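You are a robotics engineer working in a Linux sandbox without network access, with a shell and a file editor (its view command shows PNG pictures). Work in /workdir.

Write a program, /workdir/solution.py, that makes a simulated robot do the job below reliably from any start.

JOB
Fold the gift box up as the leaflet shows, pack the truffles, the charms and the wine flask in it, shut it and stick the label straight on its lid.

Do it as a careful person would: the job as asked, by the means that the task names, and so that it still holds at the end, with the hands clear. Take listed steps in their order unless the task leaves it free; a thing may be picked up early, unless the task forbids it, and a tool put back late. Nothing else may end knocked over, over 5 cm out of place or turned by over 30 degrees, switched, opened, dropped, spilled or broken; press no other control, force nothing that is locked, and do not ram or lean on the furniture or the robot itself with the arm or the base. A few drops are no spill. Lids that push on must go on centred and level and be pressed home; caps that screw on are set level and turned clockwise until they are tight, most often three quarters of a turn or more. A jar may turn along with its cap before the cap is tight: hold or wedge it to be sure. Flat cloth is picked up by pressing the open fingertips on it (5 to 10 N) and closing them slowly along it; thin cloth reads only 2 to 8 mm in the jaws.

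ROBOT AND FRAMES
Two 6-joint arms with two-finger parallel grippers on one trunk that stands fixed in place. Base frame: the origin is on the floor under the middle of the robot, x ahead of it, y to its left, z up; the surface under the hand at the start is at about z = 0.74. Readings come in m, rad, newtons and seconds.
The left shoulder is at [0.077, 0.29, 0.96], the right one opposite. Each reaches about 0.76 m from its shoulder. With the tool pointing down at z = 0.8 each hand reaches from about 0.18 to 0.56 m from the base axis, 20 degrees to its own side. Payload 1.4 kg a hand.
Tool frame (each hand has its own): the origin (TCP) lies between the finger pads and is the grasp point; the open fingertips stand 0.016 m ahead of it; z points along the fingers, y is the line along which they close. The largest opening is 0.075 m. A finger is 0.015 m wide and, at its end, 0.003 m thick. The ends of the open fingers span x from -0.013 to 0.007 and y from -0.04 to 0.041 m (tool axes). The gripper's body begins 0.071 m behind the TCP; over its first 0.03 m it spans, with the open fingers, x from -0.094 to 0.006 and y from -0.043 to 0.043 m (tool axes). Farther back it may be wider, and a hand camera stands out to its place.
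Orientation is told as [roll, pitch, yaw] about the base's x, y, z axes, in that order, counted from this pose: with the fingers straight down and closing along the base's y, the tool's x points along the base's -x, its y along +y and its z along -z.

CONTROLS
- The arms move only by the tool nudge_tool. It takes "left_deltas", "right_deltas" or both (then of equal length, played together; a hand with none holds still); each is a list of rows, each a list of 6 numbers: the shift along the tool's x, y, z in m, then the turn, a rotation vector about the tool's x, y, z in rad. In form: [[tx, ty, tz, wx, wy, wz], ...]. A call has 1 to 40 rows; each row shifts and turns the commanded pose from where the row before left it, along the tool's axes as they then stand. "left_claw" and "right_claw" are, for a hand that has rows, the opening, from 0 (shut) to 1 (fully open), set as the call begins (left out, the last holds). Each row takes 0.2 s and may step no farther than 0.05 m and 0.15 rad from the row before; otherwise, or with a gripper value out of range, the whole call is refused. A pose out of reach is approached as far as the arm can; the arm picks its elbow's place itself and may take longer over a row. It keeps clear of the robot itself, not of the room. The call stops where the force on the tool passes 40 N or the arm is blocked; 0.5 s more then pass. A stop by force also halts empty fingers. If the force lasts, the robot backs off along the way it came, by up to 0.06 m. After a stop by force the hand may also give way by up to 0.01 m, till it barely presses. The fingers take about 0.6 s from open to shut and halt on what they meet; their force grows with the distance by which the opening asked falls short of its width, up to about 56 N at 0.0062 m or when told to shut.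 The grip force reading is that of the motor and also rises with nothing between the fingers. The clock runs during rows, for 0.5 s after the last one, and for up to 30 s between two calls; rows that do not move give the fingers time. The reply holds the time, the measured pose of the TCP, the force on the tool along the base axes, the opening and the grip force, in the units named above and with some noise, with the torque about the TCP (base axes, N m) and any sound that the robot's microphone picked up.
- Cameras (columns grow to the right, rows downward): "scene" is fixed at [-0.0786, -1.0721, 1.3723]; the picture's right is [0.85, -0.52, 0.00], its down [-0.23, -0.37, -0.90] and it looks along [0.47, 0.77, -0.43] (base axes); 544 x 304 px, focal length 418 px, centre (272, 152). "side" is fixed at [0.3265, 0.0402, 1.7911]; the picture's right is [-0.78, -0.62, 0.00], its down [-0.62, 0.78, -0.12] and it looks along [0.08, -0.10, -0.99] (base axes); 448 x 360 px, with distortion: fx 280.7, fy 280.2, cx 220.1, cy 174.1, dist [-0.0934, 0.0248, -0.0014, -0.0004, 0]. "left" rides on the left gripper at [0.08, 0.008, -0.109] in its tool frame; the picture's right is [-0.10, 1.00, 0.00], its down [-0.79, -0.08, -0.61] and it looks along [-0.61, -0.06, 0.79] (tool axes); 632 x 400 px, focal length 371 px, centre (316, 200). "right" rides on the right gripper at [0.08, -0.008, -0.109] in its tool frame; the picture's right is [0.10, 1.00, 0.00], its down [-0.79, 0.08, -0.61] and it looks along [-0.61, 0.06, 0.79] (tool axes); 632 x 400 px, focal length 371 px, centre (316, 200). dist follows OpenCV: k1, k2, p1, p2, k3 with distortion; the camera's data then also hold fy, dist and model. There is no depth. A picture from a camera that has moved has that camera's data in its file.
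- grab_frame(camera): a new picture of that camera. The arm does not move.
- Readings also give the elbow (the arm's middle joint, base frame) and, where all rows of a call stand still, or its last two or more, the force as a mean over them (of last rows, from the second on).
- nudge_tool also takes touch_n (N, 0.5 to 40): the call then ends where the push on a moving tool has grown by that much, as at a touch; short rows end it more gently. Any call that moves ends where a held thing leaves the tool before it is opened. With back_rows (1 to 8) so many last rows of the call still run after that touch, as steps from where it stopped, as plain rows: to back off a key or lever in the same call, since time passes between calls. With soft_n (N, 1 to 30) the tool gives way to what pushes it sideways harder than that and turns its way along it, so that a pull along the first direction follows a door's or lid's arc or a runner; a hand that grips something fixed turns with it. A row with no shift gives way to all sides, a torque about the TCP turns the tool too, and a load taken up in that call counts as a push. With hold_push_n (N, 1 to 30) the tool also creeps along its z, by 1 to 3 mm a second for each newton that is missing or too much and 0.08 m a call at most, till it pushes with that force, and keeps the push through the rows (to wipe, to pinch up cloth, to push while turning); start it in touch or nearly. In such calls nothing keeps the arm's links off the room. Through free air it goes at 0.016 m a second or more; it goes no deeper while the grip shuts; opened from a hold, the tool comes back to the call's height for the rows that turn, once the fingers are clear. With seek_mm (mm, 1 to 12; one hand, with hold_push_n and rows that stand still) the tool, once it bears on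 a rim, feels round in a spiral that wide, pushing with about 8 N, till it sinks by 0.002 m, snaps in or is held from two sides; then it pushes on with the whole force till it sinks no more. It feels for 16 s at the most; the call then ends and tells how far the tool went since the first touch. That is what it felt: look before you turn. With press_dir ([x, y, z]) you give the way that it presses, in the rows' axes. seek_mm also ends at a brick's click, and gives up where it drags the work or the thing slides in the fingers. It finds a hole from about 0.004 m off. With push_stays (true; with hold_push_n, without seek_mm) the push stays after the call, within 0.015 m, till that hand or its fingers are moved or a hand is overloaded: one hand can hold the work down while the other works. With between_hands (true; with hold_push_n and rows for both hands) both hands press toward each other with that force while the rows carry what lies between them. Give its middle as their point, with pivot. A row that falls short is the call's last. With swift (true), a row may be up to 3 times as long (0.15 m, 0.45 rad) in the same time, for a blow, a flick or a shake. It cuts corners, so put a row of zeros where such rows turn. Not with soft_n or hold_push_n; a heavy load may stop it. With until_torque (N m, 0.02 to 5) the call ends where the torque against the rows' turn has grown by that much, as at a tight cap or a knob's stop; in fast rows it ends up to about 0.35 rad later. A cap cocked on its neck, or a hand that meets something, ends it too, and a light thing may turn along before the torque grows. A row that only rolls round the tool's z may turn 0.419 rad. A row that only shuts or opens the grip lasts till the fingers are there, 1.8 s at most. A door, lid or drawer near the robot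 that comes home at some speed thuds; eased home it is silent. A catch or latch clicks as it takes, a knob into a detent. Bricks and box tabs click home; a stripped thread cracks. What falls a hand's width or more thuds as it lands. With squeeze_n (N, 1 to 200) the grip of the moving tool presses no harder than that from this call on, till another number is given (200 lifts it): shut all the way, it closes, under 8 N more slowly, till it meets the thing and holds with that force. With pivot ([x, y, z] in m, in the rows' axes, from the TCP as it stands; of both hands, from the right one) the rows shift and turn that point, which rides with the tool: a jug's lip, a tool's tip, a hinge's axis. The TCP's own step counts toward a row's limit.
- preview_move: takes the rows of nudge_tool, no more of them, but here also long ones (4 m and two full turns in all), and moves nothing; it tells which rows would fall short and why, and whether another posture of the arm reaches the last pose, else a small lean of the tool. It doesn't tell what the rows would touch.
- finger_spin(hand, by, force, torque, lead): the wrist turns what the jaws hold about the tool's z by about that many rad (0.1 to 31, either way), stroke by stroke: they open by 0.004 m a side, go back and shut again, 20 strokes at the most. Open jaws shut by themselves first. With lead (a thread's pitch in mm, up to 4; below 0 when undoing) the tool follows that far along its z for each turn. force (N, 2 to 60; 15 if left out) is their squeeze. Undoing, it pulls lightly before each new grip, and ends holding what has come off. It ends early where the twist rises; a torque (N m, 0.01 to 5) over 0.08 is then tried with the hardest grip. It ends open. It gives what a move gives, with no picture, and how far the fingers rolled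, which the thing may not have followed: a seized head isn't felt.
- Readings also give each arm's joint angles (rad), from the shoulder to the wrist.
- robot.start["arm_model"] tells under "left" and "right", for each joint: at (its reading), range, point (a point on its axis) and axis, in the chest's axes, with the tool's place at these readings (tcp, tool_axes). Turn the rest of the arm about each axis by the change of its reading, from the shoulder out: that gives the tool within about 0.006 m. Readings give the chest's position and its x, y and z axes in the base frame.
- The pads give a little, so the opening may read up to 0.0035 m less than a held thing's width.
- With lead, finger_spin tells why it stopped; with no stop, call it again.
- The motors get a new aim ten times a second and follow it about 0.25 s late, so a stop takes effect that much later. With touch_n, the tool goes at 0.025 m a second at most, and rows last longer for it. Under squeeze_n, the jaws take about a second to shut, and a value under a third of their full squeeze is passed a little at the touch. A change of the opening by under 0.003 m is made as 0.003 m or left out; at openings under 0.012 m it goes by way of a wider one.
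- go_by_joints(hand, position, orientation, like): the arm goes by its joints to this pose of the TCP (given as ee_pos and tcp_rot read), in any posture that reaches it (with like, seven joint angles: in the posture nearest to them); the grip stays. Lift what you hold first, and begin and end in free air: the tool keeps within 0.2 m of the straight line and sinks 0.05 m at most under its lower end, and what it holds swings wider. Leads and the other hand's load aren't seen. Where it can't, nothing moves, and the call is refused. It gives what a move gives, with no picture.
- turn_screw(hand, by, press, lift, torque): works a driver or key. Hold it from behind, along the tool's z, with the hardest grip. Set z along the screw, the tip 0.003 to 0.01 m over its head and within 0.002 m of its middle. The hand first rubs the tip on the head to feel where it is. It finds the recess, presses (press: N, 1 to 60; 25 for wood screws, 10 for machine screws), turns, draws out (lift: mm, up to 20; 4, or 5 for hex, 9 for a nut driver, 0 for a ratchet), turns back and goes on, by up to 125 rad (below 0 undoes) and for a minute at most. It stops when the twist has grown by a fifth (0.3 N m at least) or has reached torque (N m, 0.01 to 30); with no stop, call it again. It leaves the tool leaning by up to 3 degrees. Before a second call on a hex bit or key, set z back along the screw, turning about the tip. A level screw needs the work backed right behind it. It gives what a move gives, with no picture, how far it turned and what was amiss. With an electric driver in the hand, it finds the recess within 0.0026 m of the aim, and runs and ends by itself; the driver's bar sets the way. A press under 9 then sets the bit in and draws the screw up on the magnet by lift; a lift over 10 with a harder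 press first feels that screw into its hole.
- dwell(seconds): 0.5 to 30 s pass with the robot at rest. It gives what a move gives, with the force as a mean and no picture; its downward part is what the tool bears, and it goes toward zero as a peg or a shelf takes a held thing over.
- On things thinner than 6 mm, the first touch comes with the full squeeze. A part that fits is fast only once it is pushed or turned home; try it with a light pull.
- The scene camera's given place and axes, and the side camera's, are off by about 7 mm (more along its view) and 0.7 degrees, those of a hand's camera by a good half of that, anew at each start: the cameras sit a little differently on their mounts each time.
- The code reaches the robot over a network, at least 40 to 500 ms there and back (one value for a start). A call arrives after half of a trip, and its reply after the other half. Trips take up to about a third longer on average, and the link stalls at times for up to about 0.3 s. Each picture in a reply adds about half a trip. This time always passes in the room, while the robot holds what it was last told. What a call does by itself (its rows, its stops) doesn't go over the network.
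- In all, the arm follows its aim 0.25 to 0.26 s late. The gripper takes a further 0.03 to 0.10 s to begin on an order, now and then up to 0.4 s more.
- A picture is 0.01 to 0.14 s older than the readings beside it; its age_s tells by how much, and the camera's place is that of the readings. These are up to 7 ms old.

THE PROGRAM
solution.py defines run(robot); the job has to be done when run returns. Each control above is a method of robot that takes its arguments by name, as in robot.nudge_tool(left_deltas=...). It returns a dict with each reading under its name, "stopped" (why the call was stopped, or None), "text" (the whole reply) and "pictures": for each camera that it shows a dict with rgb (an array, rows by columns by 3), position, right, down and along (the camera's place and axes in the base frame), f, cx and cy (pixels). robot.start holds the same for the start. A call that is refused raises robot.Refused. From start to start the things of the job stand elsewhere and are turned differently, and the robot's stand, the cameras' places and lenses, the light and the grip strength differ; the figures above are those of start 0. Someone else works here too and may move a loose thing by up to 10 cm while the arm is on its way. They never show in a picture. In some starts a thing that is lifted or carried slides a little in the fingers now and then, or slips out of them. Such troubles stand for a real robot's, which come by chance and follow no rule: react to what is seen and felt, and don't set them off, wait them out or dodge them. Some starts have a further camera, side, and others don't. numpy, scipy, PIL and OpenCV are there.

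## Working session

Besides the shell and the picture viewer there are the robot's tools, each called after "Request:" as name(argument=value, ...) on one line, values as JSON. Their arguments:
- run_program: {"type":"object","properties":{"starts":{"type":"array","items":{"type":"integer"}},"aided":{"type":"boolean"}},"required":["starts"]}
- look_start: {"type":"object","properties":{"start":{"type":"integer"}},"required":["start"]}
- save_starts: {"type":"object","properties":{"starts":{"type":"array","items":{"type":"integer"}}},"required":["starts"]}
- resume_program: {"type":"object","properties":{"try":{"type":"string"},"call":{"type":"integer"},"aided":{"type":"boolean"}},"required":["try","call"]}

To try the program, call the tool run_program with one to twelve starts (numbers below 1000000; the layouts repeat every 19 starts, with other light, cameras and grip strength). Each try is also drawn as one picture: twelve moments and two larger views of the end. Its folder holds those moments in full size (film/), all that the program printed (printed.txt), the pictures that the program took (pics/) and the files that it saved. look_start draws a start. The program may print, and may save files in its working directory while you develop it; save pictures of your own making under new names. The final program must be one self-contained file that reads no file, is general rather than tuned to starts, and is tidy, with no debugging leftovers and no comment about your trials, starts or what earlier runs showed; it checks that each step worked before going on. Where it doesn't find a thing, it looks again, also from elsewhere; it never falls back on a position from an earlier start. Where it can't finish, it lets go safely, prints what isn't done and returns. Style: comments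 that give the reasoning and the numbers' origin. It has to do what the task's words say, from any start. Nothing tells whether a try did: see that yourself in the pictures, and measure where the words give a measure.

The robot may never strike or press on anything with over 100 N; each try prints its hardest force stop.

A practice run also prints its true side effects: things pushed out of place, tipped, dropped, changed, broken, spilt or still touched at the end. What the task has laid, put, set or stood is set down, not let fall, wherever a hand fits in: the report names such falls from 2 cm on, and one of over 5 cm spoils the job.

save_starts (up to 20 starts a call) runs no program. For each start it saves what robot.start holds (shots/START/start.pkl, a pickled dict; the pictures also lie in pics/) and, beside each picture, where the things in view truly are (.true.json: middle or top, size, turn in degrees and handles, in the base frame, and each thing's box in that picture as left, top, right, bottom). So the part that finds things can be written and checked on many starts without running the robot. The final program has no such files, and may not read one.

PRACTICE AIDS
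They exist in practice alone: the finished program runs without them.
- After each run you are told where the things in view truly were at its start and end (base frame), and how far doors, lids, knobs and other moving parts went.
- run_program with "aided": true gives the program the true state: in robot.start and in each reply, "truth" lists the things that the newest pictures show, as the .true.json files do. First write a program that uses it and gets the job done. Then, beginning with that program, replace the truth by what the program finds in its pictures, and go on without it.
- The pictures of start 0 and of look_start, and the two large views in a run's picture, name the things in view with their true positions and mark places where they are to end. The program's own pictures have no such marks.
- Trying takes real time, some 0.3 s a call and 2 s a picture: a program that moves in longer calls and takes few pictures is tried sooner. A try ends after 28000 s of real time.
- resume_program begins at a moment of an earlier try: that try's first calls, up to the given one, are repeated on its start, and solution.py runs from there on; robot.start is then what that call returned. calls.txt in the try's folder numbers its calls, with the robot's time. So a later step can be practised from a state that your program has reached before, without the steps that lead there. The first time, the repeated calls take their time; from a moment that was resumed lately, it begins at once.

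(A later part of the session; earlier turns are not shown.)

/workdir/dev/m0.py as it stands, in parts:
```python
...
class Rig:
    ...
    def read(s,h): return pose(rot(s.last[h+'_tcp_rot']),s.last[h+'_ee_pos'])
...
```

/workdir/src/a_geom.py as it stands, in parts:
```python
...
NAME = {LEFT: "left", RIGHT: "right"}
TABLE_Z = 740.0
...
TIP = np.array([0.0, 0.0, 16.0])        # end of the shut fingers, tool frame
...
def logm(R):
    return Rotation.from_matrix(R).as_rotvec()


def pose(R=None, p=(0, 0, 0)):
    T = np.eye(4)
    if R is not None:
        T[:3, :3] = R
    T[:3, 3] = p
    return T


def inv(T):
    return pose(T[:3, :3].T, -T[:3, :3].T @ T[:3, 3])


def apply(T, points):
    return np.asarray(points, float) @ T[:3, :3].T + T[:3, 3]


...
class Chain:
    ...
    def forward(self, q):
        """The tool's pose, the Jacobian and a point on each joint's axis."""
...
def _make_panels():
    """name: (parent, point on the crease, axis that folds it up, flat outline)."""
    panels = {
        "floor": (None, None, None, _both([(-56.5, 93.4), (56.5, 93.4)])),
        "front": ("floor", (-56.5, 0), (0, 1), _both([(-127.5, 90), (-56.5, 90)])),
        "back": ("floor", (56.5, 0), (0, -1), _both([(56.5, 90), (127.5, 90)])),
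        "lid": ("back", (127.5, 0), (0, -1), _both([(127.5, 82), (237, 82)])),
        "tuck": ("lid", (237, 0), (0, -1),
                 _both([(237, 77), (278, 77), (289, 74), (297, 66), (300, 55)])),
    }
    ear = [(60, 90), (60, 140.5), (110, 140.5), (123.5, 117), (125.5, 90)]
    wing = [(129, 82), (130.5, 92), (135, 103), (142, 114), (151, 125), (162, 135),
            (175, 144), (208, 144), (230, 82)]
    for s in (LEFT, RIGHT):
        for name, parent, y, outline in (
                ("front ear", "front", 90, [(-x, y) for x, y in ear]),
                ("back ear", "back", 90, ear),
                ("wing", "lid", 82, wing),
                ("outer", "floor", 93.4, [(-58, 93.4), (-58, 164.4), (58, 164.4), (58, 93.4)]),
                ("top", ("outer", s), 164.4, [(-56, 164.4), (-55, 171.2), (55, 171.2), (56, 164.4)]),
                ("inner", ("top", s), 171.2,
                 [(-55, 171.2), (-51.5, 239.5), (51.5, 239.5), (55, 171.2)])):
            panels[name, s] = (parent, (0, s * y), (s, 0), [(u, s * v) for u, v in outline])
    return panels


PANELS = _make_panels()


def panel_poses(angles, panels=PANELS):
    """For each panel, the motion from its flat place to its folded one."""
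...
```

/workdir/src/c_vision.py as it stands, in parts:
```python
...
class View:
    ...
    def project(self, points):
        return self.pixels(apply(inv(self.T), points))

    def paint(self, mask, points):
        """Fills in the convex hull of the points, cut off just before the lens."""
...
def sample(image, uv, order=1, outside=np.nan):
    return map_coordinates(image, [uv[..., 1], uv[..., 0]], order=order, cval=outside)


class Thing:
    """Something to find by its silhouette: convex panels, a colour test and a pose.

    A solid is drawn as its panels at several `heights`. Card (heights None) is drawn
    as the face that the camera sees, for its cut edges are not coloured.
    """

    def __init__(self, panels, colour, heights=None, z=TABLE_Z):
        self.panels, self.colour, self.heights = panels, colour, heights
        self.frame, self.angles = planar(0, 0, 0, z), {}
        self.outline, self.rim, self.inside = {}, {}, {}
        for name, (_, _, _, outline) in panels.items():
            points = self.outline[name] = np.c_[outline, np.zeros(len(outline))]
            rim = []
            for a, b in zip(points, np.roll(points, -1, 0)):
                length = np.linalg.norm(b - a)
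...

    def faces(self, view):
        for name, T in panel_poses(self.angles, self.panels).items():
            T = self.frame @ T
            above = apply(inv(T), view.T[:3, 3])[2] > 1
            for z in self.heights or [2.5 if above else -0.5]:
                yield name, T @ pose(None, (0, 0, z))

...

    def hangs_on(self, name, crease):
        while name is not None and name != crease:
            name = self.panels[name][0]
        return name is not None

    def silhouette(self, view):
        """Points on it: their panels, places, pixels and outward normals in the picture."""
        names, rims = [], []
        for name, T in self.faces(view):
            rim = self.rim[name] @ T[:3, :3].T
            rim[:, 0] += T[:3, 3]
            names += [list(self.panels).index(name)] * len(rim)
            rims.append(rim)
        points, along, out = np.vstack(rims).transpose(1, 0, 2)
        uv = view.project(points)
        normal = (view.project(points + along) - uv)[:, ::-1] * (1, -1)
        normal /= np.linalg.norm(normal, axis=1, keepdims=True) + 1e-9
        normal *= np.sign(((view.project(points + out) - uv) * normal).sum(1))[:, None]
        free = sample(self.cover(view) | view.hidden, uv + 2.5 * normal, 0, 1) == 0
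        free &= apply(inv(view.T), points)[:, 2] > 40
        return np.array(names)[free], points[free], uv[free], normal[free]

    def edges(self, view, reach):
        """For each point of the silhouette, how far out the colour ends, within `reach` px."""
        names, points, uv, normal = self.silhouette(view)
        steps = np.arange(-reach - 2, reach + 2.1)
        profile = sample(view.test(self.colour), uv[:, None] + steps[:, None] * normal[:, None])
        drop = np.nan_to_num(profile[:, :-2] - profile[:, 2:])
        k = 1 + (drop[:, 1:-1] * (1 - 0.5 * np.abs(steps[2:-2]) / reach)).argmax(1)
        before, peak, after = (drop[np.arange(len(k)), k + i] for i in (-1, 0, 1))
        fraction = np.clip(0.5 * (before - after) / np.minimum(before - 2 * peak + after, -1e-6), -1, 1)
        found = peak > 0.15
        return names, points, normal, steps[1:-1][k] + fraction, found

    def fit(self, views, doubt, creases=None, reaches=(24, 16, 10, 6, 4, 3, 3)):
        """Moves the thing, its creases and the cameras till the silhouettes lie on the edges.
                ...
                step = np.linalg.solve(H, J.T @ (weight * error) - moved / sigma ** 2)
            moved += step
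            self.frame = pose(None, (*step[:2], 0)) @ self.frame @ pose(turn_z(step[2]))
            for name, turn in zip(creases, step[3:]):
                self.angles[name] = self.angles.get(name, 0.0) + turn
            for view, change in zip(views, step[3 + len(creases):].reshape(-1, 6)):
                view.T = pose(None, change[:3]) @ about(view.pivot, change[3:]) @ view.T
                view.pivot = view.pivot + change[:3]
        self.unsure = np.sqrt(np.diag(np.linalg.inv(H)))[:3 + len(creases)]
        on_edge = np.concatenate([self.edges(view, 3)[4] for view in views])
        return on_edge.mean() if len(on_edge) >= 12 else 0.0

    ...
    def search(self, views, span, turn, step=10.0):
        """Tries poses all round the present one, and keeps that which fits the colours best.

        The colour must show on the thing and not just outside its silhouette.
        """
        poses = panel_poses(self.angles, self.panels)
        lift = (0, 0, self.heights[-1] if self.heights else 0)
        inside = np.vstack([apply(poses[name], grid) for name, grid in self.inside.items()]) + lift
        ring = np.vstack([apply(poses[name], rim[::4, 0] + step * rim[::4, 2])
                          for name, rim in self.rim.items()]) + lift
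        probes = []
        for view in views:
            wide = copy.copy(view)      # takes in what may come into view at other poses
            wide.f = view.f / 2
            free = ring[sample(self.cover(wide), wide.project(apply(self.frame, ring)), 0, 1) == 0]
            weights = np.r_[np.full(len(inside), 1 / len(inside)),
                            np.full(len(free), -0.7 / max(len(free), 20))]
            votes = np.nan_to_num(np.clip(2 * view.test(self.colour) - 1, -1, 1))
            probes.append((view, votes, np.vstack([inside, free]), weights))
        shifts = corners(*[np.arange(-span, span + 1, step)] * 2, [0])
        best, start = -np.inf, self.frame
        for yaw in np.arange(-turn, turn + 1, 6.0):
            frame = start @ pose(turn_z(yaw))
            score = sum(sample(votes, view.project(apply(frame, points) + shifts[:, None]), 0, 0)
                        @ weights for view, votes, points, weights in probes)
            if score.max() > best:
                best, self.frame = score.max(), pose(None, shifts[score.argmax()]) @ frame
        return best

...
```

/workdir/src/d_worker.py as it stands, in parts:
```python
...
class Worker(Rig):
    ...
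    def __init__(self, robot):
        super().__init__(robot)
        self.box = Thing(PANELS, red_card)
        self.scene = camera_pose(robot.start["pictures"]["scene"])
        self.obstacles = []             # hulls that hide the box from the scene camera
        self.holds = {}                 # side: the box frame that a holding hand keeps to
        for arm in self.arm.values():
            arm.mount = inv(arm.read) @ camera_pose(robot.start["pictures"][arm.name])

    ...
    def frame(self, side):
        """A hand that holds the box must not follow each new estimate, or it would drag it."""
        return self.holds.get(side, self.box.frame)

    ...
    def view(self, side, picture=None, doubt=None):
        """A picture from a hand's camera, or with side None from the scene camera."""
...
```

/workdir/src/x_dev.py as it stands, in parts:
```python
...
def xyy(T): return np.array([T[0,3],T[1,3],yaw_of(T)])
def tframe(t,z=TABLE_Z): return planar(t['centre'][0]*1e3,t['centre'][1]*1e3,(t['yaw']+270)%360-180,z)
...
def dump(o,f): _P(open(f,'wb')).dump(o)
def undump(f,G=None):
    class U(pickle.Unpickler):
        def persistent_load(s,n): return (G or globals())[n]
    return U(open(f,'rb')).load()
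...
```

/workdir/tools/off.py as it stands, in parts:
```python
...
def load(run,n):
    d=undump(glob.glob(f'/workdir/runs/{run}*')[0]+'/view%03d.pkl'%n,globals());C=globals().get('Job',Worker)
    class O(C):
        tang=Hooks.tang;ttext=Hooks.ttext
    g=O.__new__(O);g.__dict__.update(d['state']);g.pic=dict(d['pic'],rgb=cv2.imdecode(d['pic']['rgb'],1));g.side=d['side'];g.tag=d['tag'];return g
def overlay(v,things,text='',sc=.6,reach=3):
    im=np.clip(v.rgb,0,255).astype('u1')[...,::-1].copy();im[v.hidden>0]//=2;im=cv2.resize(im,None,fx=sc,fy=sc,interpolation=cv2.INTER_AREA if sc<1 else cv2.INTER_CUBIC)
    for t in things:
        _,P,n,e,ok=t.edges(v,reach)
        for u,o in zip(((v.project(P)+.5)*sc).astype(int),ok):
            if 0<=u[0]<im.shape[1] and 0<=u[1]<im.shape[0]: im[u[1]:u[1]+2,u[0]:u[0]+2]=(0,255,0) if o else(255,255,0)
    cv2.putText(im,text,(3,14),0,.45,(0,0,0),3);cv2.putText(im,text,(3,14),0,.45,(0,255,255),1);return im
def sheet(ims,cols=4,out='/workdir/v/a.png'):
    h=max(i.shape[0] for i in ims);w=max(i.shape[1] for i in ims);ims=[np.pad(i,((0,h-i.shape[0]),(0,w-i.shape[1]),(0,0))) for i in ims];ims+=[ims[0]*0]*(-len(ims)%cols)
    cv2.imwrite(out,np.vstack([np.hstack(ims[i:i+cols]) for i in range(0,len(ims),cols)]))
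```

```bash
cd /workdir && cat old/src_v1/x_dev.py; cat tools/fake.py tools/off.py tools/chk.py tools/layouts.py tools/l.sh tools/mk.sh; cat v/t5.py
```

```text
import pickle,sys
np.set_printoptions(precision=1,floatmode='fixed',suppress=True,linewidth=170)
LOG=open('dbg.txt','w')
def dbg(*a): print(*a,file=LOG,flush=True)
SHORT={'front wall':('F','front'),'back wall':('B','back'),'lid':('L','lid'),'tuck flap':('T','tuck')}
for s_ in NAME:
    for n_,k_,p_ in(('front ear','fe','front ear'),('back ear','be','back ear'),('outer wall','o','outer'),('wall top','t','top'),('inner wall','i','inner'),('lid wing','w','wing')): SHORT[NAME[s_]+' '+n_]=(NAME[s_][0]+k_,(p_,s_))
def truth_text(tr):
    o=[]
    for t in tr or []:
        n=t['name'][9:]
        if n in SHORT and abs(t['now'])>1.9: o.append('%s=%.0f'%(SHORT[n][0],t['now']))
        if t['name']=='gift box': o.append('box(%.0f %.0f %.0f y%.0f t%.0f)'%(*np.array(t['centre'])*1e3,t['yaw']+90,t['tilt']))
    return ' '.join(sorted(o))
def truth_box(tr):
    T={t['name']:t for t in tr};b=T.get('gift box') or dict(centre=[.344,.004],yaw=-80);return planar(b['centre'][0]*1e3,b['centre'][1]*1e3,b['yaw']+90)
class Abort(Exception): pass
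def run(robot):
    try: main(robot)
    except Abort: pass
class Dev(Rig):
    lax=False
    """truth-driven rig for experiments"""
    def __init__(s,robot,f=None,base=19):
        s.base=base
        s.robot=robot;s.truth=robot.start.get('truth');s.ang={}
        if f and f.startswith('cal'):
            st=pickle.load(open('/workdir/v/state%s.pkl'%f[3:],'rb'));r=dict(robot.start);r['arm_model']=st['model'];s.arm={k:Arm(k,r) for k in NAME}
            for k,a in s.arm.items():
                a.offsets=st['off'][a.name];a.mount=pose(st['X'][a.name][:3,:3],st['X'][a.name][:3,3]*1e3);a.rebase();c=st['cmd'][a.name];a.told=pose(c[:3,:3],c[:3,3]*1e3)
        elif f: s.arm=pickle.load(open('/workdir/runs/%s.pkl'%f,'rb'));s.arm={k:s.unp(v) for k,v in s.arm.items()}
        s.B=truth_box(s.truth)
    def unp(s,d):
        a=Arm.__new__(Arm);a.__dict__.update(d);c=Chain.__new__(Chain);c.__dict__.update(d['chain']);a.chain=c;w=Way.__new__(Way);w.__dict__.update(d['way']);a.way=w;return a
    def save(s,name):
        pickle.dump({k:dict(a.__dict__,chain=a.chain.__dict__,way=a.way.__dict__) for k,a in s.arm.items()},open(name+'.pkl','wb'));dbg('SAVED',name,'call',s.base+s.robot._n-1)
    def call(s,tool,**k):
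        r=Rig.call(s,tool,**k) if tool!='grab_frame' else s.robot.grab_frame(**k)
        s.truth=r.get('truth') or s.truth;s.reply=r
        for t in s.truth:
            if t['name'][9:] in SHORT: s.ang[SHORT[t['name'][9:]][0]]=t['now']
        ex=[l for l in r['text'].split('\n') if not l.startswith(('left_','right_','chest','time_s','left joints','right joints','stops so far'))]
        if ex and tool!='grab_frame': dbg('   !!',' '.join(ex)[:230])
        return r
    def snap(s,c='scene'): return s.call('grab_frame',camera=c)['pictures'][c]
    def rebox(s): s.B=truth_box(s.truth)
    def tip(s,k,pt=None): return apply(inv(s.B)@s.arm[k].true(),s.arm[k].way.point if pt is None else pt)
    def go(s,tag,k,ways,opening=None,**o):
        P=k if isinstance(k,dict) else {k:ways if isinstance(ways,list) else [ways]}
        ok=s.play(P,s.B,opening if isinstance(opening,dict) or opening is None else {k:opening},**o)
        if not ok and 'held thing' in str(s.reply['stopped']): ok=s.play({h:p[-1:] for h,p in P.items()},s.B,**o)
        if tag is not None: dbg(tag,*['%s %s F%s w%.0f'%('LR'[h<0],s.tip(h),(s.B[:3,:3].T@s.arm[h].felt).round().astype(int),s.arm[h].width) for h in P],truth_text(s.truth))
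        if not ok and not s.lax: dbg('ABORT');s.snap();raise Abort
        return ok
    def touch(s,k,R,xy,z0=0,pt=TIP,F=10):
        """press on a known height and correct the arm's z; k may be a dict side->(R,xy,pt)"""
        D=k if isinstance(k,dict) else {k:(R,xy,pt)}
        for i in range(3):
            s.go(None,{k:[Way(R,(*xy,z0+4),pt,step=12),Way(R,(*xy,z0),pt,(0,0,-F),step=4,rest=2)] for k,(R,xy,pt) in D.items()},None);ok=True
            for k in D:
                a=s.arm[k];T=a.true();low=min(apply(T,(x,g*(a.width/2+y),16))[2] for x in(-6,5.5) for g in(-1,1) for y in(0,2.5))-TABLE_Z
                dz=z0-low-.13*max(a.felt[2],0)
                if a.felt[2]<4: dz+=1;ok=False
                a.shift[2]+=dz;dbg('  touch',k,'dz %.1f Fz %.1f'%(dz,a.felt[2]))
            if ok: break
"""kinematic stand-in for the robot: python3 tools/fake.py layout... ; runs solution.py's run()"""
import sys,os,pickle,json,glob,gc
sys.path.insert(0,'/workdir/tools');import chk
os.makedirs('/tmp/fake',exist_ok=True);os.chdir('/tmp/fake');exec(open('/workdir/solution.py').read())
class Fake:
    class Refused(Exception): pass
    def __init__(s,k):
        s.start=d=pickle.load(open(f'/workdir/shots/{k}/start.pkl','rb'));s._n=1;s.t=0;s.k=k
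        s.T={t['name']:t for f in glob.glob(f'/workdir/shots/{k}/pics/*.true.json') for t in json.load(open(f))['things']};d['truth']=list(s.T.values())
        s.arm={h:Arm(h,d) for h in NAME};s.cmd={h:a.read for h,a in s.arm.items()};s.q={h:a.q for h,a in s.arm.items()};s.w={h:75. for h in NAME}
        s.X={h:inv(a.read)@camera_pose(d['pictures'][a.name]) for h,a in s.arm.items()};s.box=Thing(PANELS,red_card);s.box.frame=tframe(s.T['gift box']);s.row=lambda:None;s.off={h:np.random.RandomState(k+50+h*20).randn(6)*.028 for h in NAME}
    def reply(s):
        s._n+=1;r=dict(stopped=None,text='',time_s=s.t,truth=s.start['truth'])
        for h,n in NAME.items():
            T=s.arm[h].chain.forward(s.q[h])[0];r.update({n+'_tcp_rot':Rotation.from_matrix(T[:3,:3]@FINGERS_DOWN.T).as_euler('xyz'),n+'_ee_pos':T[:3,3]/1e3,n+'_joint angles':np.insert(s.q[h],2,0),n+'_width':s.w[h]/1e3,n+'_force':[0,0,8]})
        return r
    def nudge_tool(s,**k):
        H=[h for h in NAME if NAME[h]+'_deltas' in k];n=len(k[NAME[H[0]]+'_deltas']);assert 0<n<=40;json.dumps(k)
        for h in NAME:
            if NAME[h]+'_claw' in k: assert h in H;s.w[h]=75*k[NAME[h]+'_claw']
        s.miss={h:0 for h in NAME}
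        for i in range(n):
            for h in H:
                r=np.array(k[NAME[h]+'_deltas'][i]);assert np.linalg.norm(r[:3])<=.05 and np.linalg.norm(r[3:])<=.15,r
                s.cmd[h]=s.cmd[h]@pose(expm(r[3:]),r[:3]*1e3);s.q[h],s.miss[h]=s.arm[h].chain.inverse(s.cmd[h],s.q[h])
            s.row()
        s.t+=.2*n+.7;return s.reply()
    def dwell(s,seconds): s.t+=seconds;return s.reply()
    def preview_move(s,**k): return dict(text='ok')
    def grab_frame(s,camera):
        s._n+=1;p=dict(s.start['pictures'][camera]);T=camera_pose(p);hs=[]
        if camera!='scene':
            h=1 if camera=='left' else -1;E=s.arm[h].chain.forward(s.q[h]+s.off[h])[0];T=E@s.X[h];hs=[apply(E,u) for u in hand_hulls(s.w[h])[:-2]]
            p.update(right=T[:3,0],down=T[:3,1],along=T[:3,2],position=T[:3,3]/1e3)
        v=View(p,T,(0,0,0),None);v.hide(hs,0);im=np.empty(v.rgb.shape,'u1');im[:]=(190,150,120);im[s.box.cover(v)>0]=(225,90,85);im[v.hidden>0]=40;p['rgb']=im
        return dict(pictures={camera:p},text='',stopped=None)
if __name__=='__main__':
    Hooks.keep=False
    for k in sys.argv[1:]: r=Fake(int(k));run(r);print(k,'t=%.0f'%r.t)
    print(open('dbg.txt').read())
"""offline access to saved views: from off import *"""
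import sys,os,glob,json,time
os.makedirs('/tmp/fake',exist_ok=True);os.chdir('/tmp/fake')
exec(''.join(open(f).read() for f in sorted(glob.glob('/workdir/src/[a-x]_*.py'))));os.chdir('/workdir')
def load(run,n):
    d=undump(glob.glob(f'/workdir/runs/{run}*')[0]+'/view%03d.pkl'%n,globals());C=globals().get('Job',Worker)
    class O(C):
        tang=Hooks.tang;ttext=Hooks.ttext
    g=O.__new__(O);g.__dict__.update(d['state']);g.pic=dict(d['pic'],rgb=cv2.imdecode(d['pic']['rgb'],1));g.side=d['side'];g.tag=d['tag'];return g
def overlay(v,things,text='',sc=.6,reach=3):
    im=np.clip(v.rgb,0,255).astype('u1')[...,::-1].copy();im[v.hidden>0]//=2;im=cv2.resize(im,None,fx=sc,fy=sc,interpolation=cv2.INTER_AREA if sc<1 else cv2.INTER_CUBIC)
    for t in things:
        _,P,n,e,ok=t.edges(v,reach)
        for u,o in zip(((v.project(P)+.5)*sc).astype(int),ok):
            if 0<=u[0]<im.shape[1] and 0<=u[1]<im.shape[0]: im[u[1]:u[1]+2,u[0]:u[0]+2]=(0,255,0) if o else(255,255,0)
    cv2.putText(im,text,(3,14),0,.45,(0,0,0),3);cv2.putText(im,text,(3,14),0,.45,(0,255,255),1);return im
def sheet(ims,cols=4,out='/workdir/v/a.png'):
    h=max(i.shape[0] for i in ims);w=max(i.shape[1] for i in ims);ims=[np.pad(i,((0,h-i.shape[0]),(0,w-i.shape[1]),(0,0))) for i in ims];ims+=[ims[0]*0]*(-len(ims)%cols)
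    cv2.imwrite(out,np.vstack([np.hstack(ims[i:i+cols]) for i in range(0,len(ims),cols)]))
import sys,pickle;sys.path.insert(0,'/workdir/src')
from a_geom import *
from scipy.spatial import ConvexHull,cKDTree
np.set_printoptions(precision=1,floatmode='fixed',suppress=True,linewidth=170)
_m=pickle.load(open('/workdir/v/state7.pkl','rb'))['model'];CH={s:Chain(_m[NAME[s]],pose(None,(0,0,960))) for s in(1,-1)}
def hullpts(V,step=4):
    V=np.array(V,float);H=ConvexHull(V);o=[]
    for t in V[H.simplices]:
        n=int(max(np.linalg.norm(t-np.roll(t,1,0),axis=1))/step)+1
        o+=[t[0]+(t[1]-t[0])*i/n+(t[2]-t[0])*j/n for i in range(n+1) for j in range(n+1-i)]
    o=np.array(o);return o[np.unique((o/step*1.5).round(),axis=0,return_index=True)[1]]
def boxp(x,y,z): return [(a,b,c) for a in x for b in y for c in z]
SEC=[(16,-6,3),(0,-19,6),(-10,-28,11),(-21,-37,17),(-41,-63,25),(-54,-92,25)]
FING=np.vstack([hullpts([(x,y,z) for z,xs,t in SEC[i:i+2] for x in(xs,5.5) for y in(0,t if x>0 or z>-5 else t*.6)],2.5) for i in range(5)])
BODY=np.vstack([hullpts(boxp((-92,6),(-50,50),(-55,-80)),5),hullpts(boxp((-94,6),(-43,43),(-71,-101)),5),
  hullpts([(-44+30*cosd(a),30*sind(a),z) for a in range(0,360,30) for z in(-80,-200)],6),hullpts(boxp((64,96),(-24,24),(-93,-127)),5),hullpts(boxp((0,70),(-15,15),(-105,-125)),6)])
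def handpts(w): return np.vstack([FING+[0,w/2,0],(FING+[0,w/2,0])*[1,-1,1],BODY])
def armpts(s,T,B):
    q,e=CH[s].inverse(B@T,CH[s].at);P=apply(inv(B),CH[s].forward(q)[2]);return q,e,np.vstack([np.linspace(P[2],P[3],14),np.linspace(P[3],apply(T,(-44,0,-170)),5)])
def bulge(s,T,B,q):
    _,J,P=CH[s].forward(q);u=J[3:,4];c=apply(B@T,(-44,0,-186));u=u*np.sign(u@(P[4]-c)) if np.linalg.norm(P[4]-c)>25 else u;a=J[3:,3];b=np.cross(u,a)
    return apply(inv(B),[c+u*l+31*(a*cosd(t)+b*sind(t)) for l in range(0,80,13) for t in range(0,360,20)])
_t=np.linspace(0,1,8)[:,None];_G=np.arange(56)//8;_X=[60,0,-18,10,33,63,7,56,-104,-42,-42,-52,92,-126,45,42,35,34,20,69,9]
def ctl(s,T):
    """spheres of the controller's self-collision model, T in base frame"""
    x=_X;q,e=CH[s].inverse(T,CH[s].at);_,J,P=CH[s].forward(q);A=J[3:].T;c=apply(T,(-44,0,-170));u=P[4]-apply(T,(-44,0,-166));u/=np.linalg.norm(u);f=P[3]-P[2];f/=np.linalg.norm(f);n=np.cross(f,A[3]);n*=np.sign(n[2])
    S=[(P[2]+n*x[0],P[3]+n*x[1]-f*x[2]),(P[3]-A[3]*x[3],P[3]+A[3]*x[3]),(P[3]+u*x[4],c+u*x[5]),(c-u*x[6],c+u*x[7]),(c,apply(T,(-44,0,x[8]))),(apply(T,(x[9],0,x[11])),apply(T,(x[10],0,x[11]))),(apply(T,(x[12],0,x[13])),)*2]
    return np.vstack([a+(b-a)*_t for a,b in S]),np.repeat(x[14:21],8),e,np.degrees(np.minimum(q-CH[s].range[:,0],CH[s].range[:,1]-q))
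def ctld(a,b): return (np.linalg.norm(a[0][:,None]-b[0],axis=2)-a[1][:,None]-b[1]+np.where((_G[:,None]>=5)&(_G>=5),1e3,0)).min()
def shelf(W): return np.hypot(np.maximum(W[:,0]-120,0),np.maximum(W[:,2]-870,0)).min()-48
def pdist(name,T,P):
    L=apply(inv(T),P);O=np.array(PANELS[name][3],float);A=O[None];D=np.roll(O,-1,0)[None]-A;R=L[:,None,:2]-A
    t=np.clip((R*D).sum(2)/(D*D).sum(2),0,1);d=np.linalg.norm(R-t[...,None]*D,axis=2).min(1)
    c=D[...,0]*R[...,1]-D[...,1]*R[...,0];ins=(c>=0).all(1)|(c<=0).all(1)
    return np.hypot(np.where(ins,0,d),L[:,2]-1)
_pp=panel_poses
def panel_poses(a): return {k:a.get('root',np.eye(4))@v for k,v in _pp(a).items()}
def flipT(th):
    R=expm([0,np.radians(th),0]);p=np.array([56.5,0,1]);return pose(R,p-R@p)
def nm(n): return n if isinstance(n,str) else n[0].replace(' ear','E')+'LR'[n[1]<0]
def tool(R,p,pt=TIP): return pose(R,p)@pose(None,-np.array(pt,float))
def check(ang,hands,B=None,lim=12,skip=18):
    """hands={s:(T,width)}; prints near things. points within `skip` of the tip plane are reported separately"""
    B=planar(340,0,0) if B is None else B;PP=panel_poses(ang);o=[];C={}
    for s,(T,w) in hands.items():
        H=handpts(w);P=apply(T,H);far=H[:,2]<16-skip;q,e,A=armpts(s,T,B);r=[];U=bulge(s,T,B,q);H=np.vstack([H,apply(inv(T),U)]);P=np.vstack([P,U]);far=H[:,2]<16-skip;C[s]=(P,A)
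        mg=np.degrees(np.minimum(q-CH[s].range[:,0],CH[s].range[:,1]-q))
        if e>1 or mg.min()<6: r.append('REACH e%.0f j%d:%.0f'%(e,mg.argmin()+1,mg.min()))
        if P[far,2].min()<lim-4: r.append('table:%.0f'%P[far,2].min())
        sh=shelf(apply(B,P))
        if sh<10: r.append('shelf:%.0f'%sh)
        for n in PANELS:
            d=pdist(n,PP[n],P);da=pdist(n,PP[n],A).min()-38;k=np.where(far,d,99).argmin()
            if d[k]<lim: r.append('%s:%.0f@%d,%d,%d'%(nm(n),d[k],*H[k]))
            elif d.min()<lim/2: r.append('(%s:%.0f)'%(nm(n),d.min()))
            if da<lim: r.append('%s:arm%.0f'%(nm(n),da))
        o.append('LR'[s<0]+' '+' '.join(r))
    if len(C)==2:
        d=cKDTree(C[1][0]).query(C[-1][0])[0].min();d=min(d,cKDTree(C[1][1]).query(C[-1][1])[0].min()-76,*[cKDTree(C[s][0]).query(C[-s][1])[0].min()-38 for s in C]);o.append('hands:%.0f ctl:%.0f'%(d,ctld(*[ctl(s,B@hands[s][0]) for s in C])))
    return ' | '.join(o)
def draw(scenes,out='/workdir/v/a.png',views=((0,0),(90,0),(0,90)),sc=.62,cols=None):
    rows=[]
    for ang,hands in scenes:
        ims=[];PP=panel_poses(ang)
        for az,el in views:
            V=np.array([[sind(az),-cosd(az),0],[-cosd(az)*sind(el),-sind(az)*sind(el),-cosd(el)]]);im=np.full((250,330,3),255,'u1');c=np.array([165,125+95*cosd(el)])
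            f=lambda P:(np.asarray(P)@V.T*sc+c).astype('i4')
            for s,(T,w) in hands.items():
                for u in f(apply(T,handpts(w))[::2]):
                    if 0<=u[0]<330 and 0<=u[1]<250: im[u[1],u[0]]=(200,80,0) if s>0 else(0,150,0)
            for n in PANELS: cv2.polylines(im,[f(apply(PP[n],[(*p,1) for p in PANELS[n][3]]))],True,(0,0,220),1,cv2.LINE_AA)
            ims.append(im)
        rows.append(np.hstack(ims))
    cv2.imwrite(out,np.vstack(rows))
import sys,json,glob;sys.path.insert(0,'/workdir/tools')
from chk import *
def things(s):
    T={}
    for f in glob.glob(f'/workdir/shots/{s}/pics/*.true.json'):
        for t in json.load(open(f))['things']: T[t['name']]=t
    return T
def rectp(c,yaw,a,b): return apply(planar(c[0],c[1],yaw),[(-a/2,-b/2,0),(a/2,-b/2,0),(a/2,b/2,0),(-a/2,b/2,0)])
if __name__=='__main__':
  ims=[]
  for s in range(19):
    T=things(s);d=pickle.load(open(f'/workdir/shots/{s}/start.pkl','rb'));p=d['pictures']['scene'];sc=.3
    X,Y=np.meshgrid(np.arange(800,80,-1/sc),np.arange(520,-560,-1/sc),indexing='ij');C=(np.stack([X,Y,X*0+740],-1)-1e3*np.array(p['position']))@np.array([p['right'],p['down'],p['along']]).T
    im=cv2.remap(p['rgb'][...,::-1].copy(),(C[...,0]/C[...,2]*p['f']+p['cx']-.5).astype('f4'),(C[...,1]/C[...,2]*p['f']+p['cy']-.5).astype('f4'),cv2.INTER_LINEAR)
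    f=lambda P:np.c_[(520-P[:,1])*sc,(800-P[:,0])*sc].astype('i4')
    b=T['gift box'];B=planar(b['centre'][0]*1e3,b['centre'][1]*1e3,b['yaw']+90)
    t=T.get('gift tray',T['truffles']);cv2.polylines(im,[f(rectp(np.array(t['centre'])*1e3,T['truffles']['yaw'],150,270))],True,(255,255,0),1)
    l=T['label'];c=np.array(l['centre'][:2])*1e3+43*np.array([cosd(l['yaw']+90),sind(l['yaw']+90)]);cv2.polylines(im,[f(rectp(c,l['yaw'],120,118))],True,(0,255,0),1)
    for n in PANELS: cv2.polylines(im,[f(apply(planar(320,-40,0),[(*q,0) for q in PANELS[n][3]]))],True,(0,255,255),1)
    cv2.putText(im,'%d y%.0f'%(s,b['yaw']+90),(3,14),0,.5,(255,255,255),2);ims.append(im)
  ims.append(ims[0]*0);cv2.imwrite('/workdir/v/a.png',np.vstack([np.hstack(ims[i:i+4]) for i in range(0,20,4)]))
#!/bin/sh
/workdir/tools/last.sh 260 | grep -v '^ \+[LR] ' | sed -E 's/ [lr](fe|be|o|t|i)=(8[6-9]|9[0-4])//g; s/ ?\b[BF]=(8[89]|9[01])//g; s/\[ +/[/g; s/  +/ /g' | cut -c1-${1:-170}
#!/bin/sh
# mk.sh experiment.py  -> solution.py
cd /workdir; cat src/[a-w]_*.py src/x_dev.py "$@" > solution.py; python3 -m py_compile solution.py
import sys;sys.path.insert(0,'/workdir/tools')
from off import *
def sights(r,ns):
    S=[];g0=load(r,ns[-1]+2 if os.path.exists(f'runs/{r}/view%03d.pkl'%(ns[-1]+2)) else ns[-1])
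    for n in ns:
        g=load(r,n);v=g.view(g.side,g.pic,(15,5))
        for span in(70,40,40):
            g.box.search([v],span,12);q=g.box.fit([v],(30,10),reaches=(45,35,25,16,10,6,4,3,3))
            if q>.8: a=g.arm[g.side];S.append((g.side,a.q,a.read,inv(g.box.frame)@v.T));break
    return g0,S
D={}
for r,ns in(('075_start32',[*range(5,13),*range(14,22)]),('075_start29',range(5,13)),('074_start19',range(5,13)),('074_start36',range(5,13))):
    g,S=sights(r,list(ns));B=tframe(g.truth['gift box']);D[r]=(S,B,{s:(a.chain,a.mount) for s,a in g.arm.items()})
    for s in NAME:
        a=g.arm[s];c=a.chain
        def m(x): return np.array([np.r_[(E:=inv(B@cam@inv(a.mount))@c.forward(q+np.radians(x))[0]@inv(c.forward(q)[0])@read)[:3,3],np.degrees(logm(E[:3,:3]))/.45] for h,q,read,cam in S if h==s])
        x=least_squares(lambda x:np.r_[m(x).ravel(),x/1.7],np.zeros(6)).x;print(r,s,x,'worst',np.abs(m(x)).max(0))
        if r[-2:]=='32': print(m(x)[:4],np.degrees([q for h,q,_,_ in S if h==s][:4]).round().astype(int).tolist())
dump(D,'v/sights.pkl')
```

```bash
cd /workdir && ls runs/075_start32 | head -50 | tr '\n' ' '; cat > v/t6.py <<'E'
import sys;sys.path.insert(0,'/workdir/tools')
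from off import *
r='075_start32';ims=[]
for n in range(5,13):
    g=load(r,n);v=g.view(g.side,g.pic,(15,5));T0=v.T.copy()
    g.box.frame=tframe(g.truth['gift box'])
    for span in(70,40,40):
        g.box.search([v],span,12);q=g.box.fit([v],(30,10),reaches=(45,35,25,16,10,6,4,3,3))
        if q>.8: break
    e=g.box.edges(v,3)
    ims.append(overlay(v,[g.box],'%d q%.2f rms%.1f n%d'%(n,q,np.sqrt(np.mean(e[3][e[4]]**2)),e[4].sum()),.55))
sheet(ims,4)
E
python3 v/t6.py
```

```text
calls.txt dbg.txt film film.png pics printed.txt solution.py view001.pkl view002.pkl view003.pkl view004.pkl view005.pkl view006.pkl view007.pkl view008.pkl view009.pkl view010.pkl view011.pkl view012.pkl view013.pkl view014.pkl view015.pkl view016.pkl view017.pkl view018.pkl view019.pkl view020.pkl view021.pkl view022.pkl view023.pkl view024.pkl view025.pkl view026.pkl view027.pkl view028.pkl view029.pkl view030.pkl 
```

View /workdir/v/a.png

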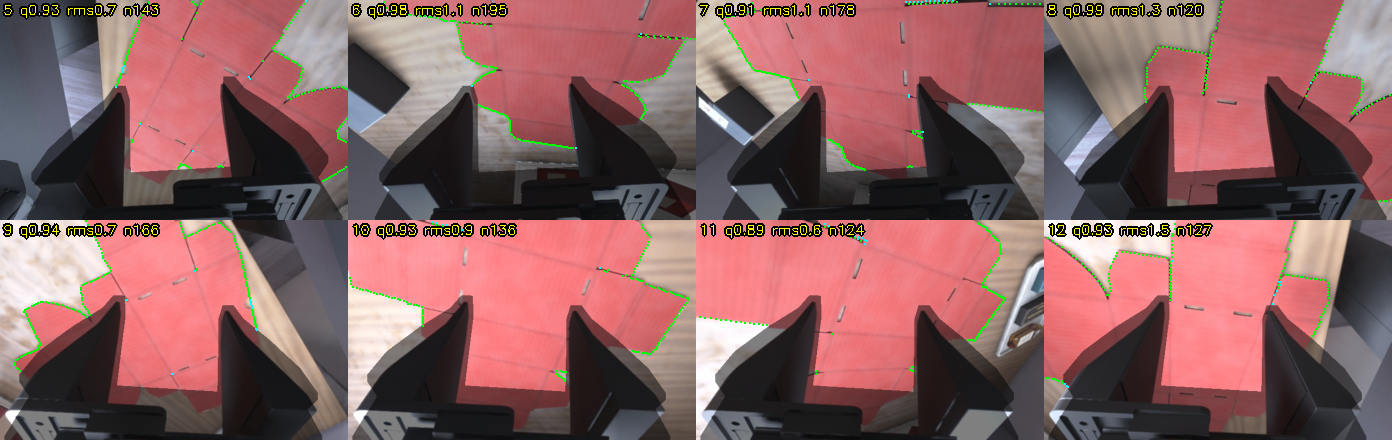

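```bash
cd /workdir && python3 - <<'E'
import re
p='src/c_vision.py';s=open(p).read()
s=s.replace('''    """Something to find by its silhouette: convex panels, a colour test and a pose.

    A solid is drawn as its panels at several `heights`. Card (heights None) is drawn
    as the face that the camera sees, for its cut edges are not coloured.
    """

    def __init__(self, panels, colour, heights=None, z=TABLE_Z):''','''    """Something to find by its silhouette: convex panels, a colour test and a pose.

    Each panel is a slab between the two `heights`.
    """

    def __init__(self, panels, colour, heights, z=TABLE_Z):''')
a=s.index('    def faces(self, view):');b=s.index('    def hangs_on')
s=s[:a]+'''    def hulls(self):
        return [apply(self.frame @ T, np.vstack([self.outline[name] + (0, 0, z) for z in self.heights]))
                for name, T in panel_poses(self.angles, self.panels).items()]

    def cover(self, view):
        mask = np.zeros_like(view.hidden)
        for hull in self.hulls():
            view.paint(mask, hull)
        return mask

'''+s[b:]
a=s.index('        names, rims = [], []');b=s.index('    def edges(')
s=s[:a]+'''        names, rims = [], []
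        for k, (name, T) in enumerate(panel_poses(self.angles, self.panels).items()):
            T = self.frame @ T
            rim = self.rim[name] @ T[:3, :3].T
            rim[:, 0] += T[:3, 3]
            # Of the slab's two faces, that one bounds the picture whose edge lies farther out.
            eye = view.T[:3, 3] - rim[:, 0]
            far = (eye @ T[:3, 2]) * (eye * rim[:, 2]).sum(1) < 0
            rim[:, 0] += np.where(far, *self.heights[::-1])[:, None] * T[:3, 2]
            names += [k] * len(rim)
            rims.append(rim)
        points, along, out = np.vstack(rims).transpose(1, 0, 2)
        uv = view.project(points)
        normal = (view.project(points + along) - uv)[:, ::-1] * (1, -1)
        normal /= np.linalg.norm(normal, axis=1, keepdims=True) + 1e-9
        normal *= np.sign(((view.project(points + out) - uv) * normal).sum(1))[:, None]
        # Narrow slits show the card's own colour, so an edge needs some room outside it.
        taken = self.cover(view) | view.hidden
        free = apply(inv(view.T), points)[:, 2] > 40
        for gap in (2, 4, 8):
            free &= sample(taken, uv + gap * normal, 0, 1) == 0
        return np.array(names)[free], points[free], uv[free], normal[free]

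'''+s[b:]
s=s.replace("lift = (0, 0, self.heights[-1] if self.heights else 0)","lift = (0, 0, self.heights[1])")
open(p,'w').write(s)
for p in('src/d_worker.py','tools/fake.py'):
    s=open(p).read();s=s.replace("Thing(PANELS, red_card)","Thing(PANELS, red_card, CARD)").replace("Thing(PANELS,red_card)","Thing(PANELS,red_card,CARD)");open(p,'w').write(s)
p='src/a_geom.py';s=open(p).read();s=s.replace("PANELS = _make_panels()\n","PANELS = _make_panels()\nCARD = (0.0, 2.0)                       # heights of the flat card's two faces\n");open(p,'w').write(s)
E
cat > v/t7.py <<'E'
import sys;sys.path.insert(0,'/workdir/tools')
from off import *
V=[]
for r,ns in(('075_start32',[*range(5,13)]),('075_start29',range(5,13)),('074_start19',range(5,13)),('074_start36',range(5,13))):
  for n in ns:
    g=load(r,n);v=g.view(g.side,g.pic,(15,5));b=Thing(PANELS,red_card,CARD);b.frame=tframe(g.truth['gift box'])
    for span in(70,40,40):
        b.search([v],span,12);q=b.fit([v],(30,10),reaches=(45,35,25,16,10,6,4,3,3))
        if q>.8: V.append((v,b));break
print(len(V))
for t in(0,1,2,3,4):
    E=[]
    for v,b in V:
        b.heights=(0,t);b.fit([v],(30,10),reaches=(4,3,3));e=b.edges(v,3);E+=list(e[3][e[4]])
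    print(t,np.mean(E).round(2),np.std(E).round(2))
dump(V,'v/V.pkl')
E
python3 v/t7.py
```

```text
31
0 -0.07 0.73
1 -0.12 0.76
2 -0.16 0.82
3 -0.2 0.9
4 -0.24 0.96
```

```bash
cd /workdir && cat > v/t8.py <<'E'
import sys;sys.path.insert(0,'/workdir/tools')
from off import *
import collections
V=undump('v/V.pkl',globals())
for H in((0,1),(1,1.01),(2,2.01)):
  D=collections.defaultdict(list);E=[]
  for v,b in V:
    b.heights=H;b.fit([v],(30,10),reaches=(4,3,3));names,P,n,e,ok=b.edges(v,3);L=apply(inv(b.frame),P);E+=list(e[ok])
    for k,p,q,nn,ee,o in zip(names,L,P,n,e,ok):
        if not o: continue
        name=list(PANELS)[k];O=b.outline[name];A=O[:,:2];B=np.roll(A,-1,0);t=np.clip(((p[:2]-A)*(B-A)).sum(1)/((B-A)**2).sum(1),0,1);j=np.linalg.norm(A+t[:,None]*(B-A)-p[:2],axis=1).argmin()
        d=(B-A)[j];out=np.array([d[1],-d[0],0])/np.linalg.norm(d);out*=np.sign(out[:2]@(A[j]-A.mean(0)));w=b.frame[:3,:3]@out;sc=(v.project(q+w)-v.project(q))@nn
        eye=v.T[:3,3]-q;near=eye@w/eye[2]
        a_,b_=sorted([(A[j][0],abs(A[j][1])),(B[j][0],abs(B[j][1]))])
        D[name if isinstance(name,str) else name[0],tuple(map(float,a_)),tuple(map(float,b_))].append((ee/sc,near))
  print(H,np.std(E))
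  if H[1]==1:
   for k in sorted(D):
    a=np.array(D[k])
    if len(a)>25: c=np.linalg.lstsq(np.c_[np.ones(len(a)),a[:,1]],a[:,0],rcond=None)[0];print(k,len(a),'mean %.1f sd %.1f fit %.1f %+.1f*near'%(a[:,0].mean(),a[:,0].std(),*c))
E
python3 v/t8.py
```

```text
(0, 1) 0.74888925388955
('back ear', (60.0, 140.5), (110.0, 140.5)) 216 mean 0.5 sd 0.7 fit 0.5 +0.0*near
('back ear', (110.0, 140.5), (123.5, 117.0)) 90 mean -0.2 sd 0.4 fit -0.4 -0.3*near
('back ear', (123.5, 117.0), (125.5, 90.0)) 73 mean -0.1 sd 0.4 fit -0.3 -0.3*near
('front', (-127.5, 90.0), (-127.5, 90.0)) 497 mean 0.0 sd 0.3 fit 0.0 -0.0*near
('front ear', (-125.5, 90.0), (-123.5, 117.0)) 153 mean 0.1 sd 0.3 fit 0.1 +0.4*near
('front ear', (-123.5, 117.0), (-110.0, 140.5)) 138 mean -0.2 sd 0.3 fit -0.2 -0.0*near
('front ear', (-110.0, 140.5), (-60.0, 140.5)) 358 mean 0.2 sd 0.4 fit 0.1 -0.1*near
('inner', (-55.0, 171.2), (-51.5, 239.5)) 311 mean -0.4 sd 0.4 fit -0.5 +0.2*near
('inner', (-51.5, 239.5), (51.5, 239.5)) 411 mean 0.0 sd 0.6 fit -0.2 -0.2*near
('inner', (51.5, 239.5), (55.0, 171.2)) 529 mean -0.4 sd 0.5 fit -0.7 -0.4*near
('outer', (-58.0, 93.4), (-58.0, 164.4)) 170 mean 0.4 sd 0.3 fit 0.3 +0.3*near
('outer', (58.0, 93.4), (58.0, 164.4)) 154 mean 0.5 sd 0.3 fit 0.2 -0.5*near
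('top', (-56.0, 164.4), (-55.0, 171.2)) 28 mean -1.4 sd 0.3 fit -1.5 +0.3*near
('top', (55.0, 171.2), (56.0, 164.4)) 31 mean -1.2 sd 0.7 fit -1.2 +0.1*near
('tuck', (237.0, 77.0), (278.0, 77.0)) 67 mean -0.1 sd 0.5 fit 0.0 +0.4*near
('tuck', (300.0, 55.0), (300.0, 55.0)) 54 mean 0.0 sd 0.4 fit 0.0 +0.0*near
('wing', (135.0, 103.0), (142.0, 114.0)) 51 mean -0.5 sd 0.6 fit -1.0 +0.6*near
('wing', (142.0, 114.0), (151.0, 125.0)) 47 mean -0.9 sd 0.6 fit -1.4 +0.7*near
('wing', (151.0, 125.0), (162.0, 135.0)) 38 mean -1.6 sd 0.5 fit -2.1 +0.9*near
('wing', (162.0, 135.0), (175.0, 144.0)) 32 mean -1.4 sd 0.4 fit -1.8 +0.7*near
('wing', (175.0, 144.0), (208.0, 144.0)) 30 mean -0.9 sd 0.3 fit -1.0 -0.4*near
('wing', (208.0, 144.0), (230.0, 82.0)) 97 mean 0.2 sd 0.7 fit -0.9 -0.9*near
(1, 1.01) 0.7181625385432286
(2, 2.01) 0.7176904818752896
```

```bash
cd /workdir && python3 - <<'E'
p='src/a_geom.py';s=open(p).read()
s=s.replace("CARD = (0.0, 2.0)                       # heights of the flat card's two faces","CARD = (0.7, 1.3)                       # heights between which the flat card shows red")
s=s.replace("ear = [(60, 90), (60, 140.5), (110, 140.5), (123.5, 117), (125.5, 90)]","ear = [(60, 90), (60, 140.8), (110, 140.8), (123.3, 117), (125.5, 90)]")
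s=s.replace("""[(129, 82), (130.5, 92), (135, 103), (142, 114), (151, 125), (162, 135),
            (175, 144), (208, 144), (230, 82)]""","""[(129, 82), (131, 92), (135.5, 103), (142.7, 113.5), (152, 124), (163, 134),
            (175.5, 143), (208, 143), (230, 82)]""")
s=s.replace("[(-58, 93.4), (-58, 164.4), (58, 164.4), (58, 93.4)]","[(-58.4, 93.4), (-58.4, 164.4), (58.4, 164.4), (58.4, 93.4)]")
s=s.replace("[(-56, 164.4), (-55, 171.2), (55, 171.2), (56, 164.4)]","[(-54.6, 164.4), (-54.6, 171.2), (54.6, 171.2), (54.6, 164.4)]")
s=s.replace("[(-55, 171.2), (-51.5, 239.5), (51.5, 239.5), (55, 171.2)]","[(-54.6, 171.2), (-51, 239.5), (51, 239.5), (54.6, 171.2)]")
open(p,'w').write(s)
p='src/c_vision.py';s=open(p).read()
s=s.replace("        self.unsure = np.sqrt(np.diag(np.linalg.inv(H)))[:3 + len(creases)]\n","        self.covariance = np.linalg.inv(H)\n")
open(p,'w').write(s)
E
cat > v/t5.py <<'E'
import sys;sys.path.insert(0,'/workdir/tools')
from off import *
for r,ns in(('075_start32',[*range(5,13)]),('075_start29',range(5,13)),('074_start19',range(5,13)),('074_start36',range(5,13))):
    S=[];g0=load(r,14);B=tframe(g0.truth['gift box'])
    for n in ns:
        g=load(r,n);v=g.view(g.side,g.pic,(30,10));b=Thing(PANELS,red_card,CARD);b.frame=B
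        for span in(70,40,40):
            b.search([v],span,12);q=b.fit([v],(.01,.01),reaches=(45,35,25,16,10,6,4,3,3))
            if q>.8: a=g.arm[g.side];S.append((g.side,a.q,a.read,inv(b.frame)@v.T,b.covariance[3:,3:]));break
    for s in NAME:
        a=g0.arm[s];c=a.chain
        def m(x,w=1):
            o=[]
            for h,q,read,cam,C in S:
                if h!=s: continue
                A=B@cam@inv(a.mount);P=c.forward(q+np.radians(x))[0]@inv(c.forward(q)[0])@read
                e=np.r_[apply(P,TIP)-apply(A,TIP),np.degrees(logm(P[:3,:3]@A[:3,:3].T))]
                o.append(np.linalg.solve(np.linalg.cholesky(C+np.diag([1.5**2]*3+[.5**2]*3)),e) if w else np.r_[e,np.sqrt(np.diag(C))])
            return np.array(o)
        x=least_squares(lambda x:np.r_[m(x).ravel(),x/2.5],np.zeros(6)).x;print(r,s,x,'worst',np.abs(m(x)).max(0),a.mount[:3,3])
        if r[-2:]=='32': print(m(x,0))
E
python3 v/t5.py
```

```text
075_start32 1 [ -2.7   5.7  -9.2   7.9  -2.7 -10.7] worst [6.4 6.0 7.8 2.7 6.6 0.9] [  85.9   10.3 -115.5]
[[  3.3   2.6   2.0  -2.1   0.6   0.2   1.3   1.7   1.0   0.5   0.3   0.2]
 [  2.9   2.0   5.0  -0.7   0.0  -0.3   0.9   1.8   0.7   0.4   0.2   0.2]
 [-11.1   9.7  -9.8   0.8   3.0   0.4   2.0   1.3   2.1   0.4   0.2   0.3]
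 [ 11.8  -7.3   4.2  -2.1   1.1  -0.3   1.1   0.8   0.8   0.5   0.6   0.2]]
075_start32 -1 [-0.8  1.5 -1.3  1.6  1.2  5.6] worst [1.3 0.7 0.4 0.9 1.1 0.6] [  81.2   -6.9 -109.9]
[[-2.3 -1.8 -1.1 -0.2 -0.2  0.1  0.9  2.2  0.8  0.7  0.3  0.1]
 [-0.7  2.3  0.3  0.0  0.4 -0.1  1.9  2.7  0.8  0.6  0.7  0.2]
 [ 2.2 -0.3 -0.1  0.2 -0.2 -0.1  1.7  3.8  1.5  0.6  0.6  0.3]
 [ 0.2 -0.9 -0.7  0.2 -0.3  0.3  0.7  0.7  0.6  0.4  0.2  0.2]]
075_start29 1 [ 1.0 -0.6  1.6 -2.7  1.2  1.6] worst [0.9 1.7 1.4 0.6 1.7 0.4] [  82.2    6.6 -112.5]
075_start29 -1 [-2.8  3.1 -2.2  3.5 -1.3 -0.3] worst [0.9 1.2 0.9 0.6 1.4 0.8] [  76.7  -10.6 -104.3]
074_start19 1 [ 0.7  1.1 -0.9  0.1  2.5  0.5] worst [1.1 1.1 1.3 0.4 0.6 0.6] [  79.7    6.5 -110.9]
074_start19 -1 [ 0.6  0.4  0.1 -0.3  1.5  3.0] worst [0.2 1.3 1.0 0.5 0.3 0.4] [  78.9   -9.1 -114.8]
074_start36 1 [-0.1  2.1 -2.4  1.7  2.0  1.2] worst [0.8 1.4 1.3 0.4 0.6 0.4] [  85.6    7.8 -113.0]
074_start36 -1 [ 1.4 -0.7  1.3 -2.1  2.0 -0.7] worst [0.3 1.4 1.0 0.6 0.5 0.3] [  77.5  -10.4 -105.6]
```

```bash
cd /workdir && cat > v/t9.py <<'E'
import sys;sys.path.insert(0,'/workdir/tools')
from off import *
r='075_start32'
for n in [2,1,5,6,7,8,14,15,16,17,23,24,25,26]:
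    g=load(r,n);B=tframe(g.truth['gift box'])
    if g.side!=1: continue
    v=g.view(g.side,g.pic,(30,10));b=Thing(PANELS,red_card,CARD);b.frame=B
    for span in(70,40,40):
        b.search([v],span,12);q=b.fit([v],(.01,.01),reaches=(45,35,25,16,10,6,4,3,3))
        if q>.8: break
    a=g.arm[1];A=B@inv(b.frame)@v.T@inv(a.mount);P=a.read
    print(n,xyy(B),'q%.2f'%q,np.degrees(a.q).round().astype(int),'true-read',apply(A,TIP)-apply(P,TIP),np.degrees(logm(A[:3,:3]@P[:3,:3].T)),'tool',np.degrees(logm(P[:3,:3].T@A[:3,:3])))
E
python3 v/t9.py; head -c 1500 runs/075_start32/dbg.txt
```

```text
1 [362.0 -50.0 -18.0] q0.99 [17 14 94 72 90 17] true-read [-5.4  7.7  8.0] [-0.7  4.9 -7.6] tool [0.7 4.9 7.6]
5 [362.0 -50.0 -18.0] q0.95 [ 42  41  61  84  86 -28] true-read [12.3 13.6  4.5] [ 1.1  4.9 -7.5] tool [3.7 3.6 7.4]
6 [362.0 -50.0 -18.0] q0.99 [46 63 25 76 85 42] true-read [ -3.6  31.1 -12.2] [ 2.9  2.4 -8.0] tool [-1.6  4.6  7.4]
7 [362.0 -50.0 -18.0] q1.00 [ 29  29 103  40  66  18] true-read [26.6  6.4 14.6] [-2.1 -2.5 -7.7] tool [1.7 0.7 8.2]
8 [362.0 -50.0 -18.0] q0.99 [ 42  30 101  46  92 -44] true-read [11.0 14.3  1.4] [ 3.2  4.1 -7.6] tool [4.0 3.0 7.8]
14 [362.0 -50.0 -18.0] q0.94 [ 44  36  70  77  88 -19] true-read [ 9.2  8.7 -1.1] [ 2.0  4.8 -7.8] tool [3.1 4.4 7.7]
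15 [362.0 -50.0 -18.0] q0.97 [45 63 25 72 85 42] true-read [ -0.5  26.5 -16.4] [ 3.5  2.4 -8.1] tool [-1.8  4.9  7.5]
16 [362.0 -50.0 -18.0] q0.99 [ 30  30 101  41  67  20] true-read [36.4 -4.1 14.4] [-2.7 -3.4 -7.7] tool [ 2.1 -0.3  8.7]
17 [362.0 -50.0 -18.0] q1.00 [ 43  28 103  45  92 -43] true-read [ 7.9  9.3 -4.2] [ 3.0  4.3 -7.7] tool [4.1 2.9 7.9]
23 [362.0 -50.0 -18.0] q0.93 [ 44  35  71  76  88 -19] true-read [ 9.6  9.4 -0.8] [ 1.8  5.1 -7.8] tool [3.4 4.2 7.7]
24 [362.0 -50.0 -18.0] q1.00 [45 62 26 77 86 42] true-read [  3.0  24.2 -14.7] [ 2.9  2.3 -8.1] tool [-1.5  4.4  7.6]
25 [362.0 -50.0 -18.0] q1.00 [30 30 99 41 66 20] true-read [30.2 -1.4 11.4] [-2.3 -2.6 -7.9] tool [1.8 0.7 8.5]
26 [362.0 -50.0 -18.0] q0.97 [ 42  30 100  47  92 -44] true-read [ 7.8  9.0 -4.4] [ 3.0  4.3 -7.7] tool [4.1 2.8 7.8]
TROUBLE the views of the blank don't agree
```

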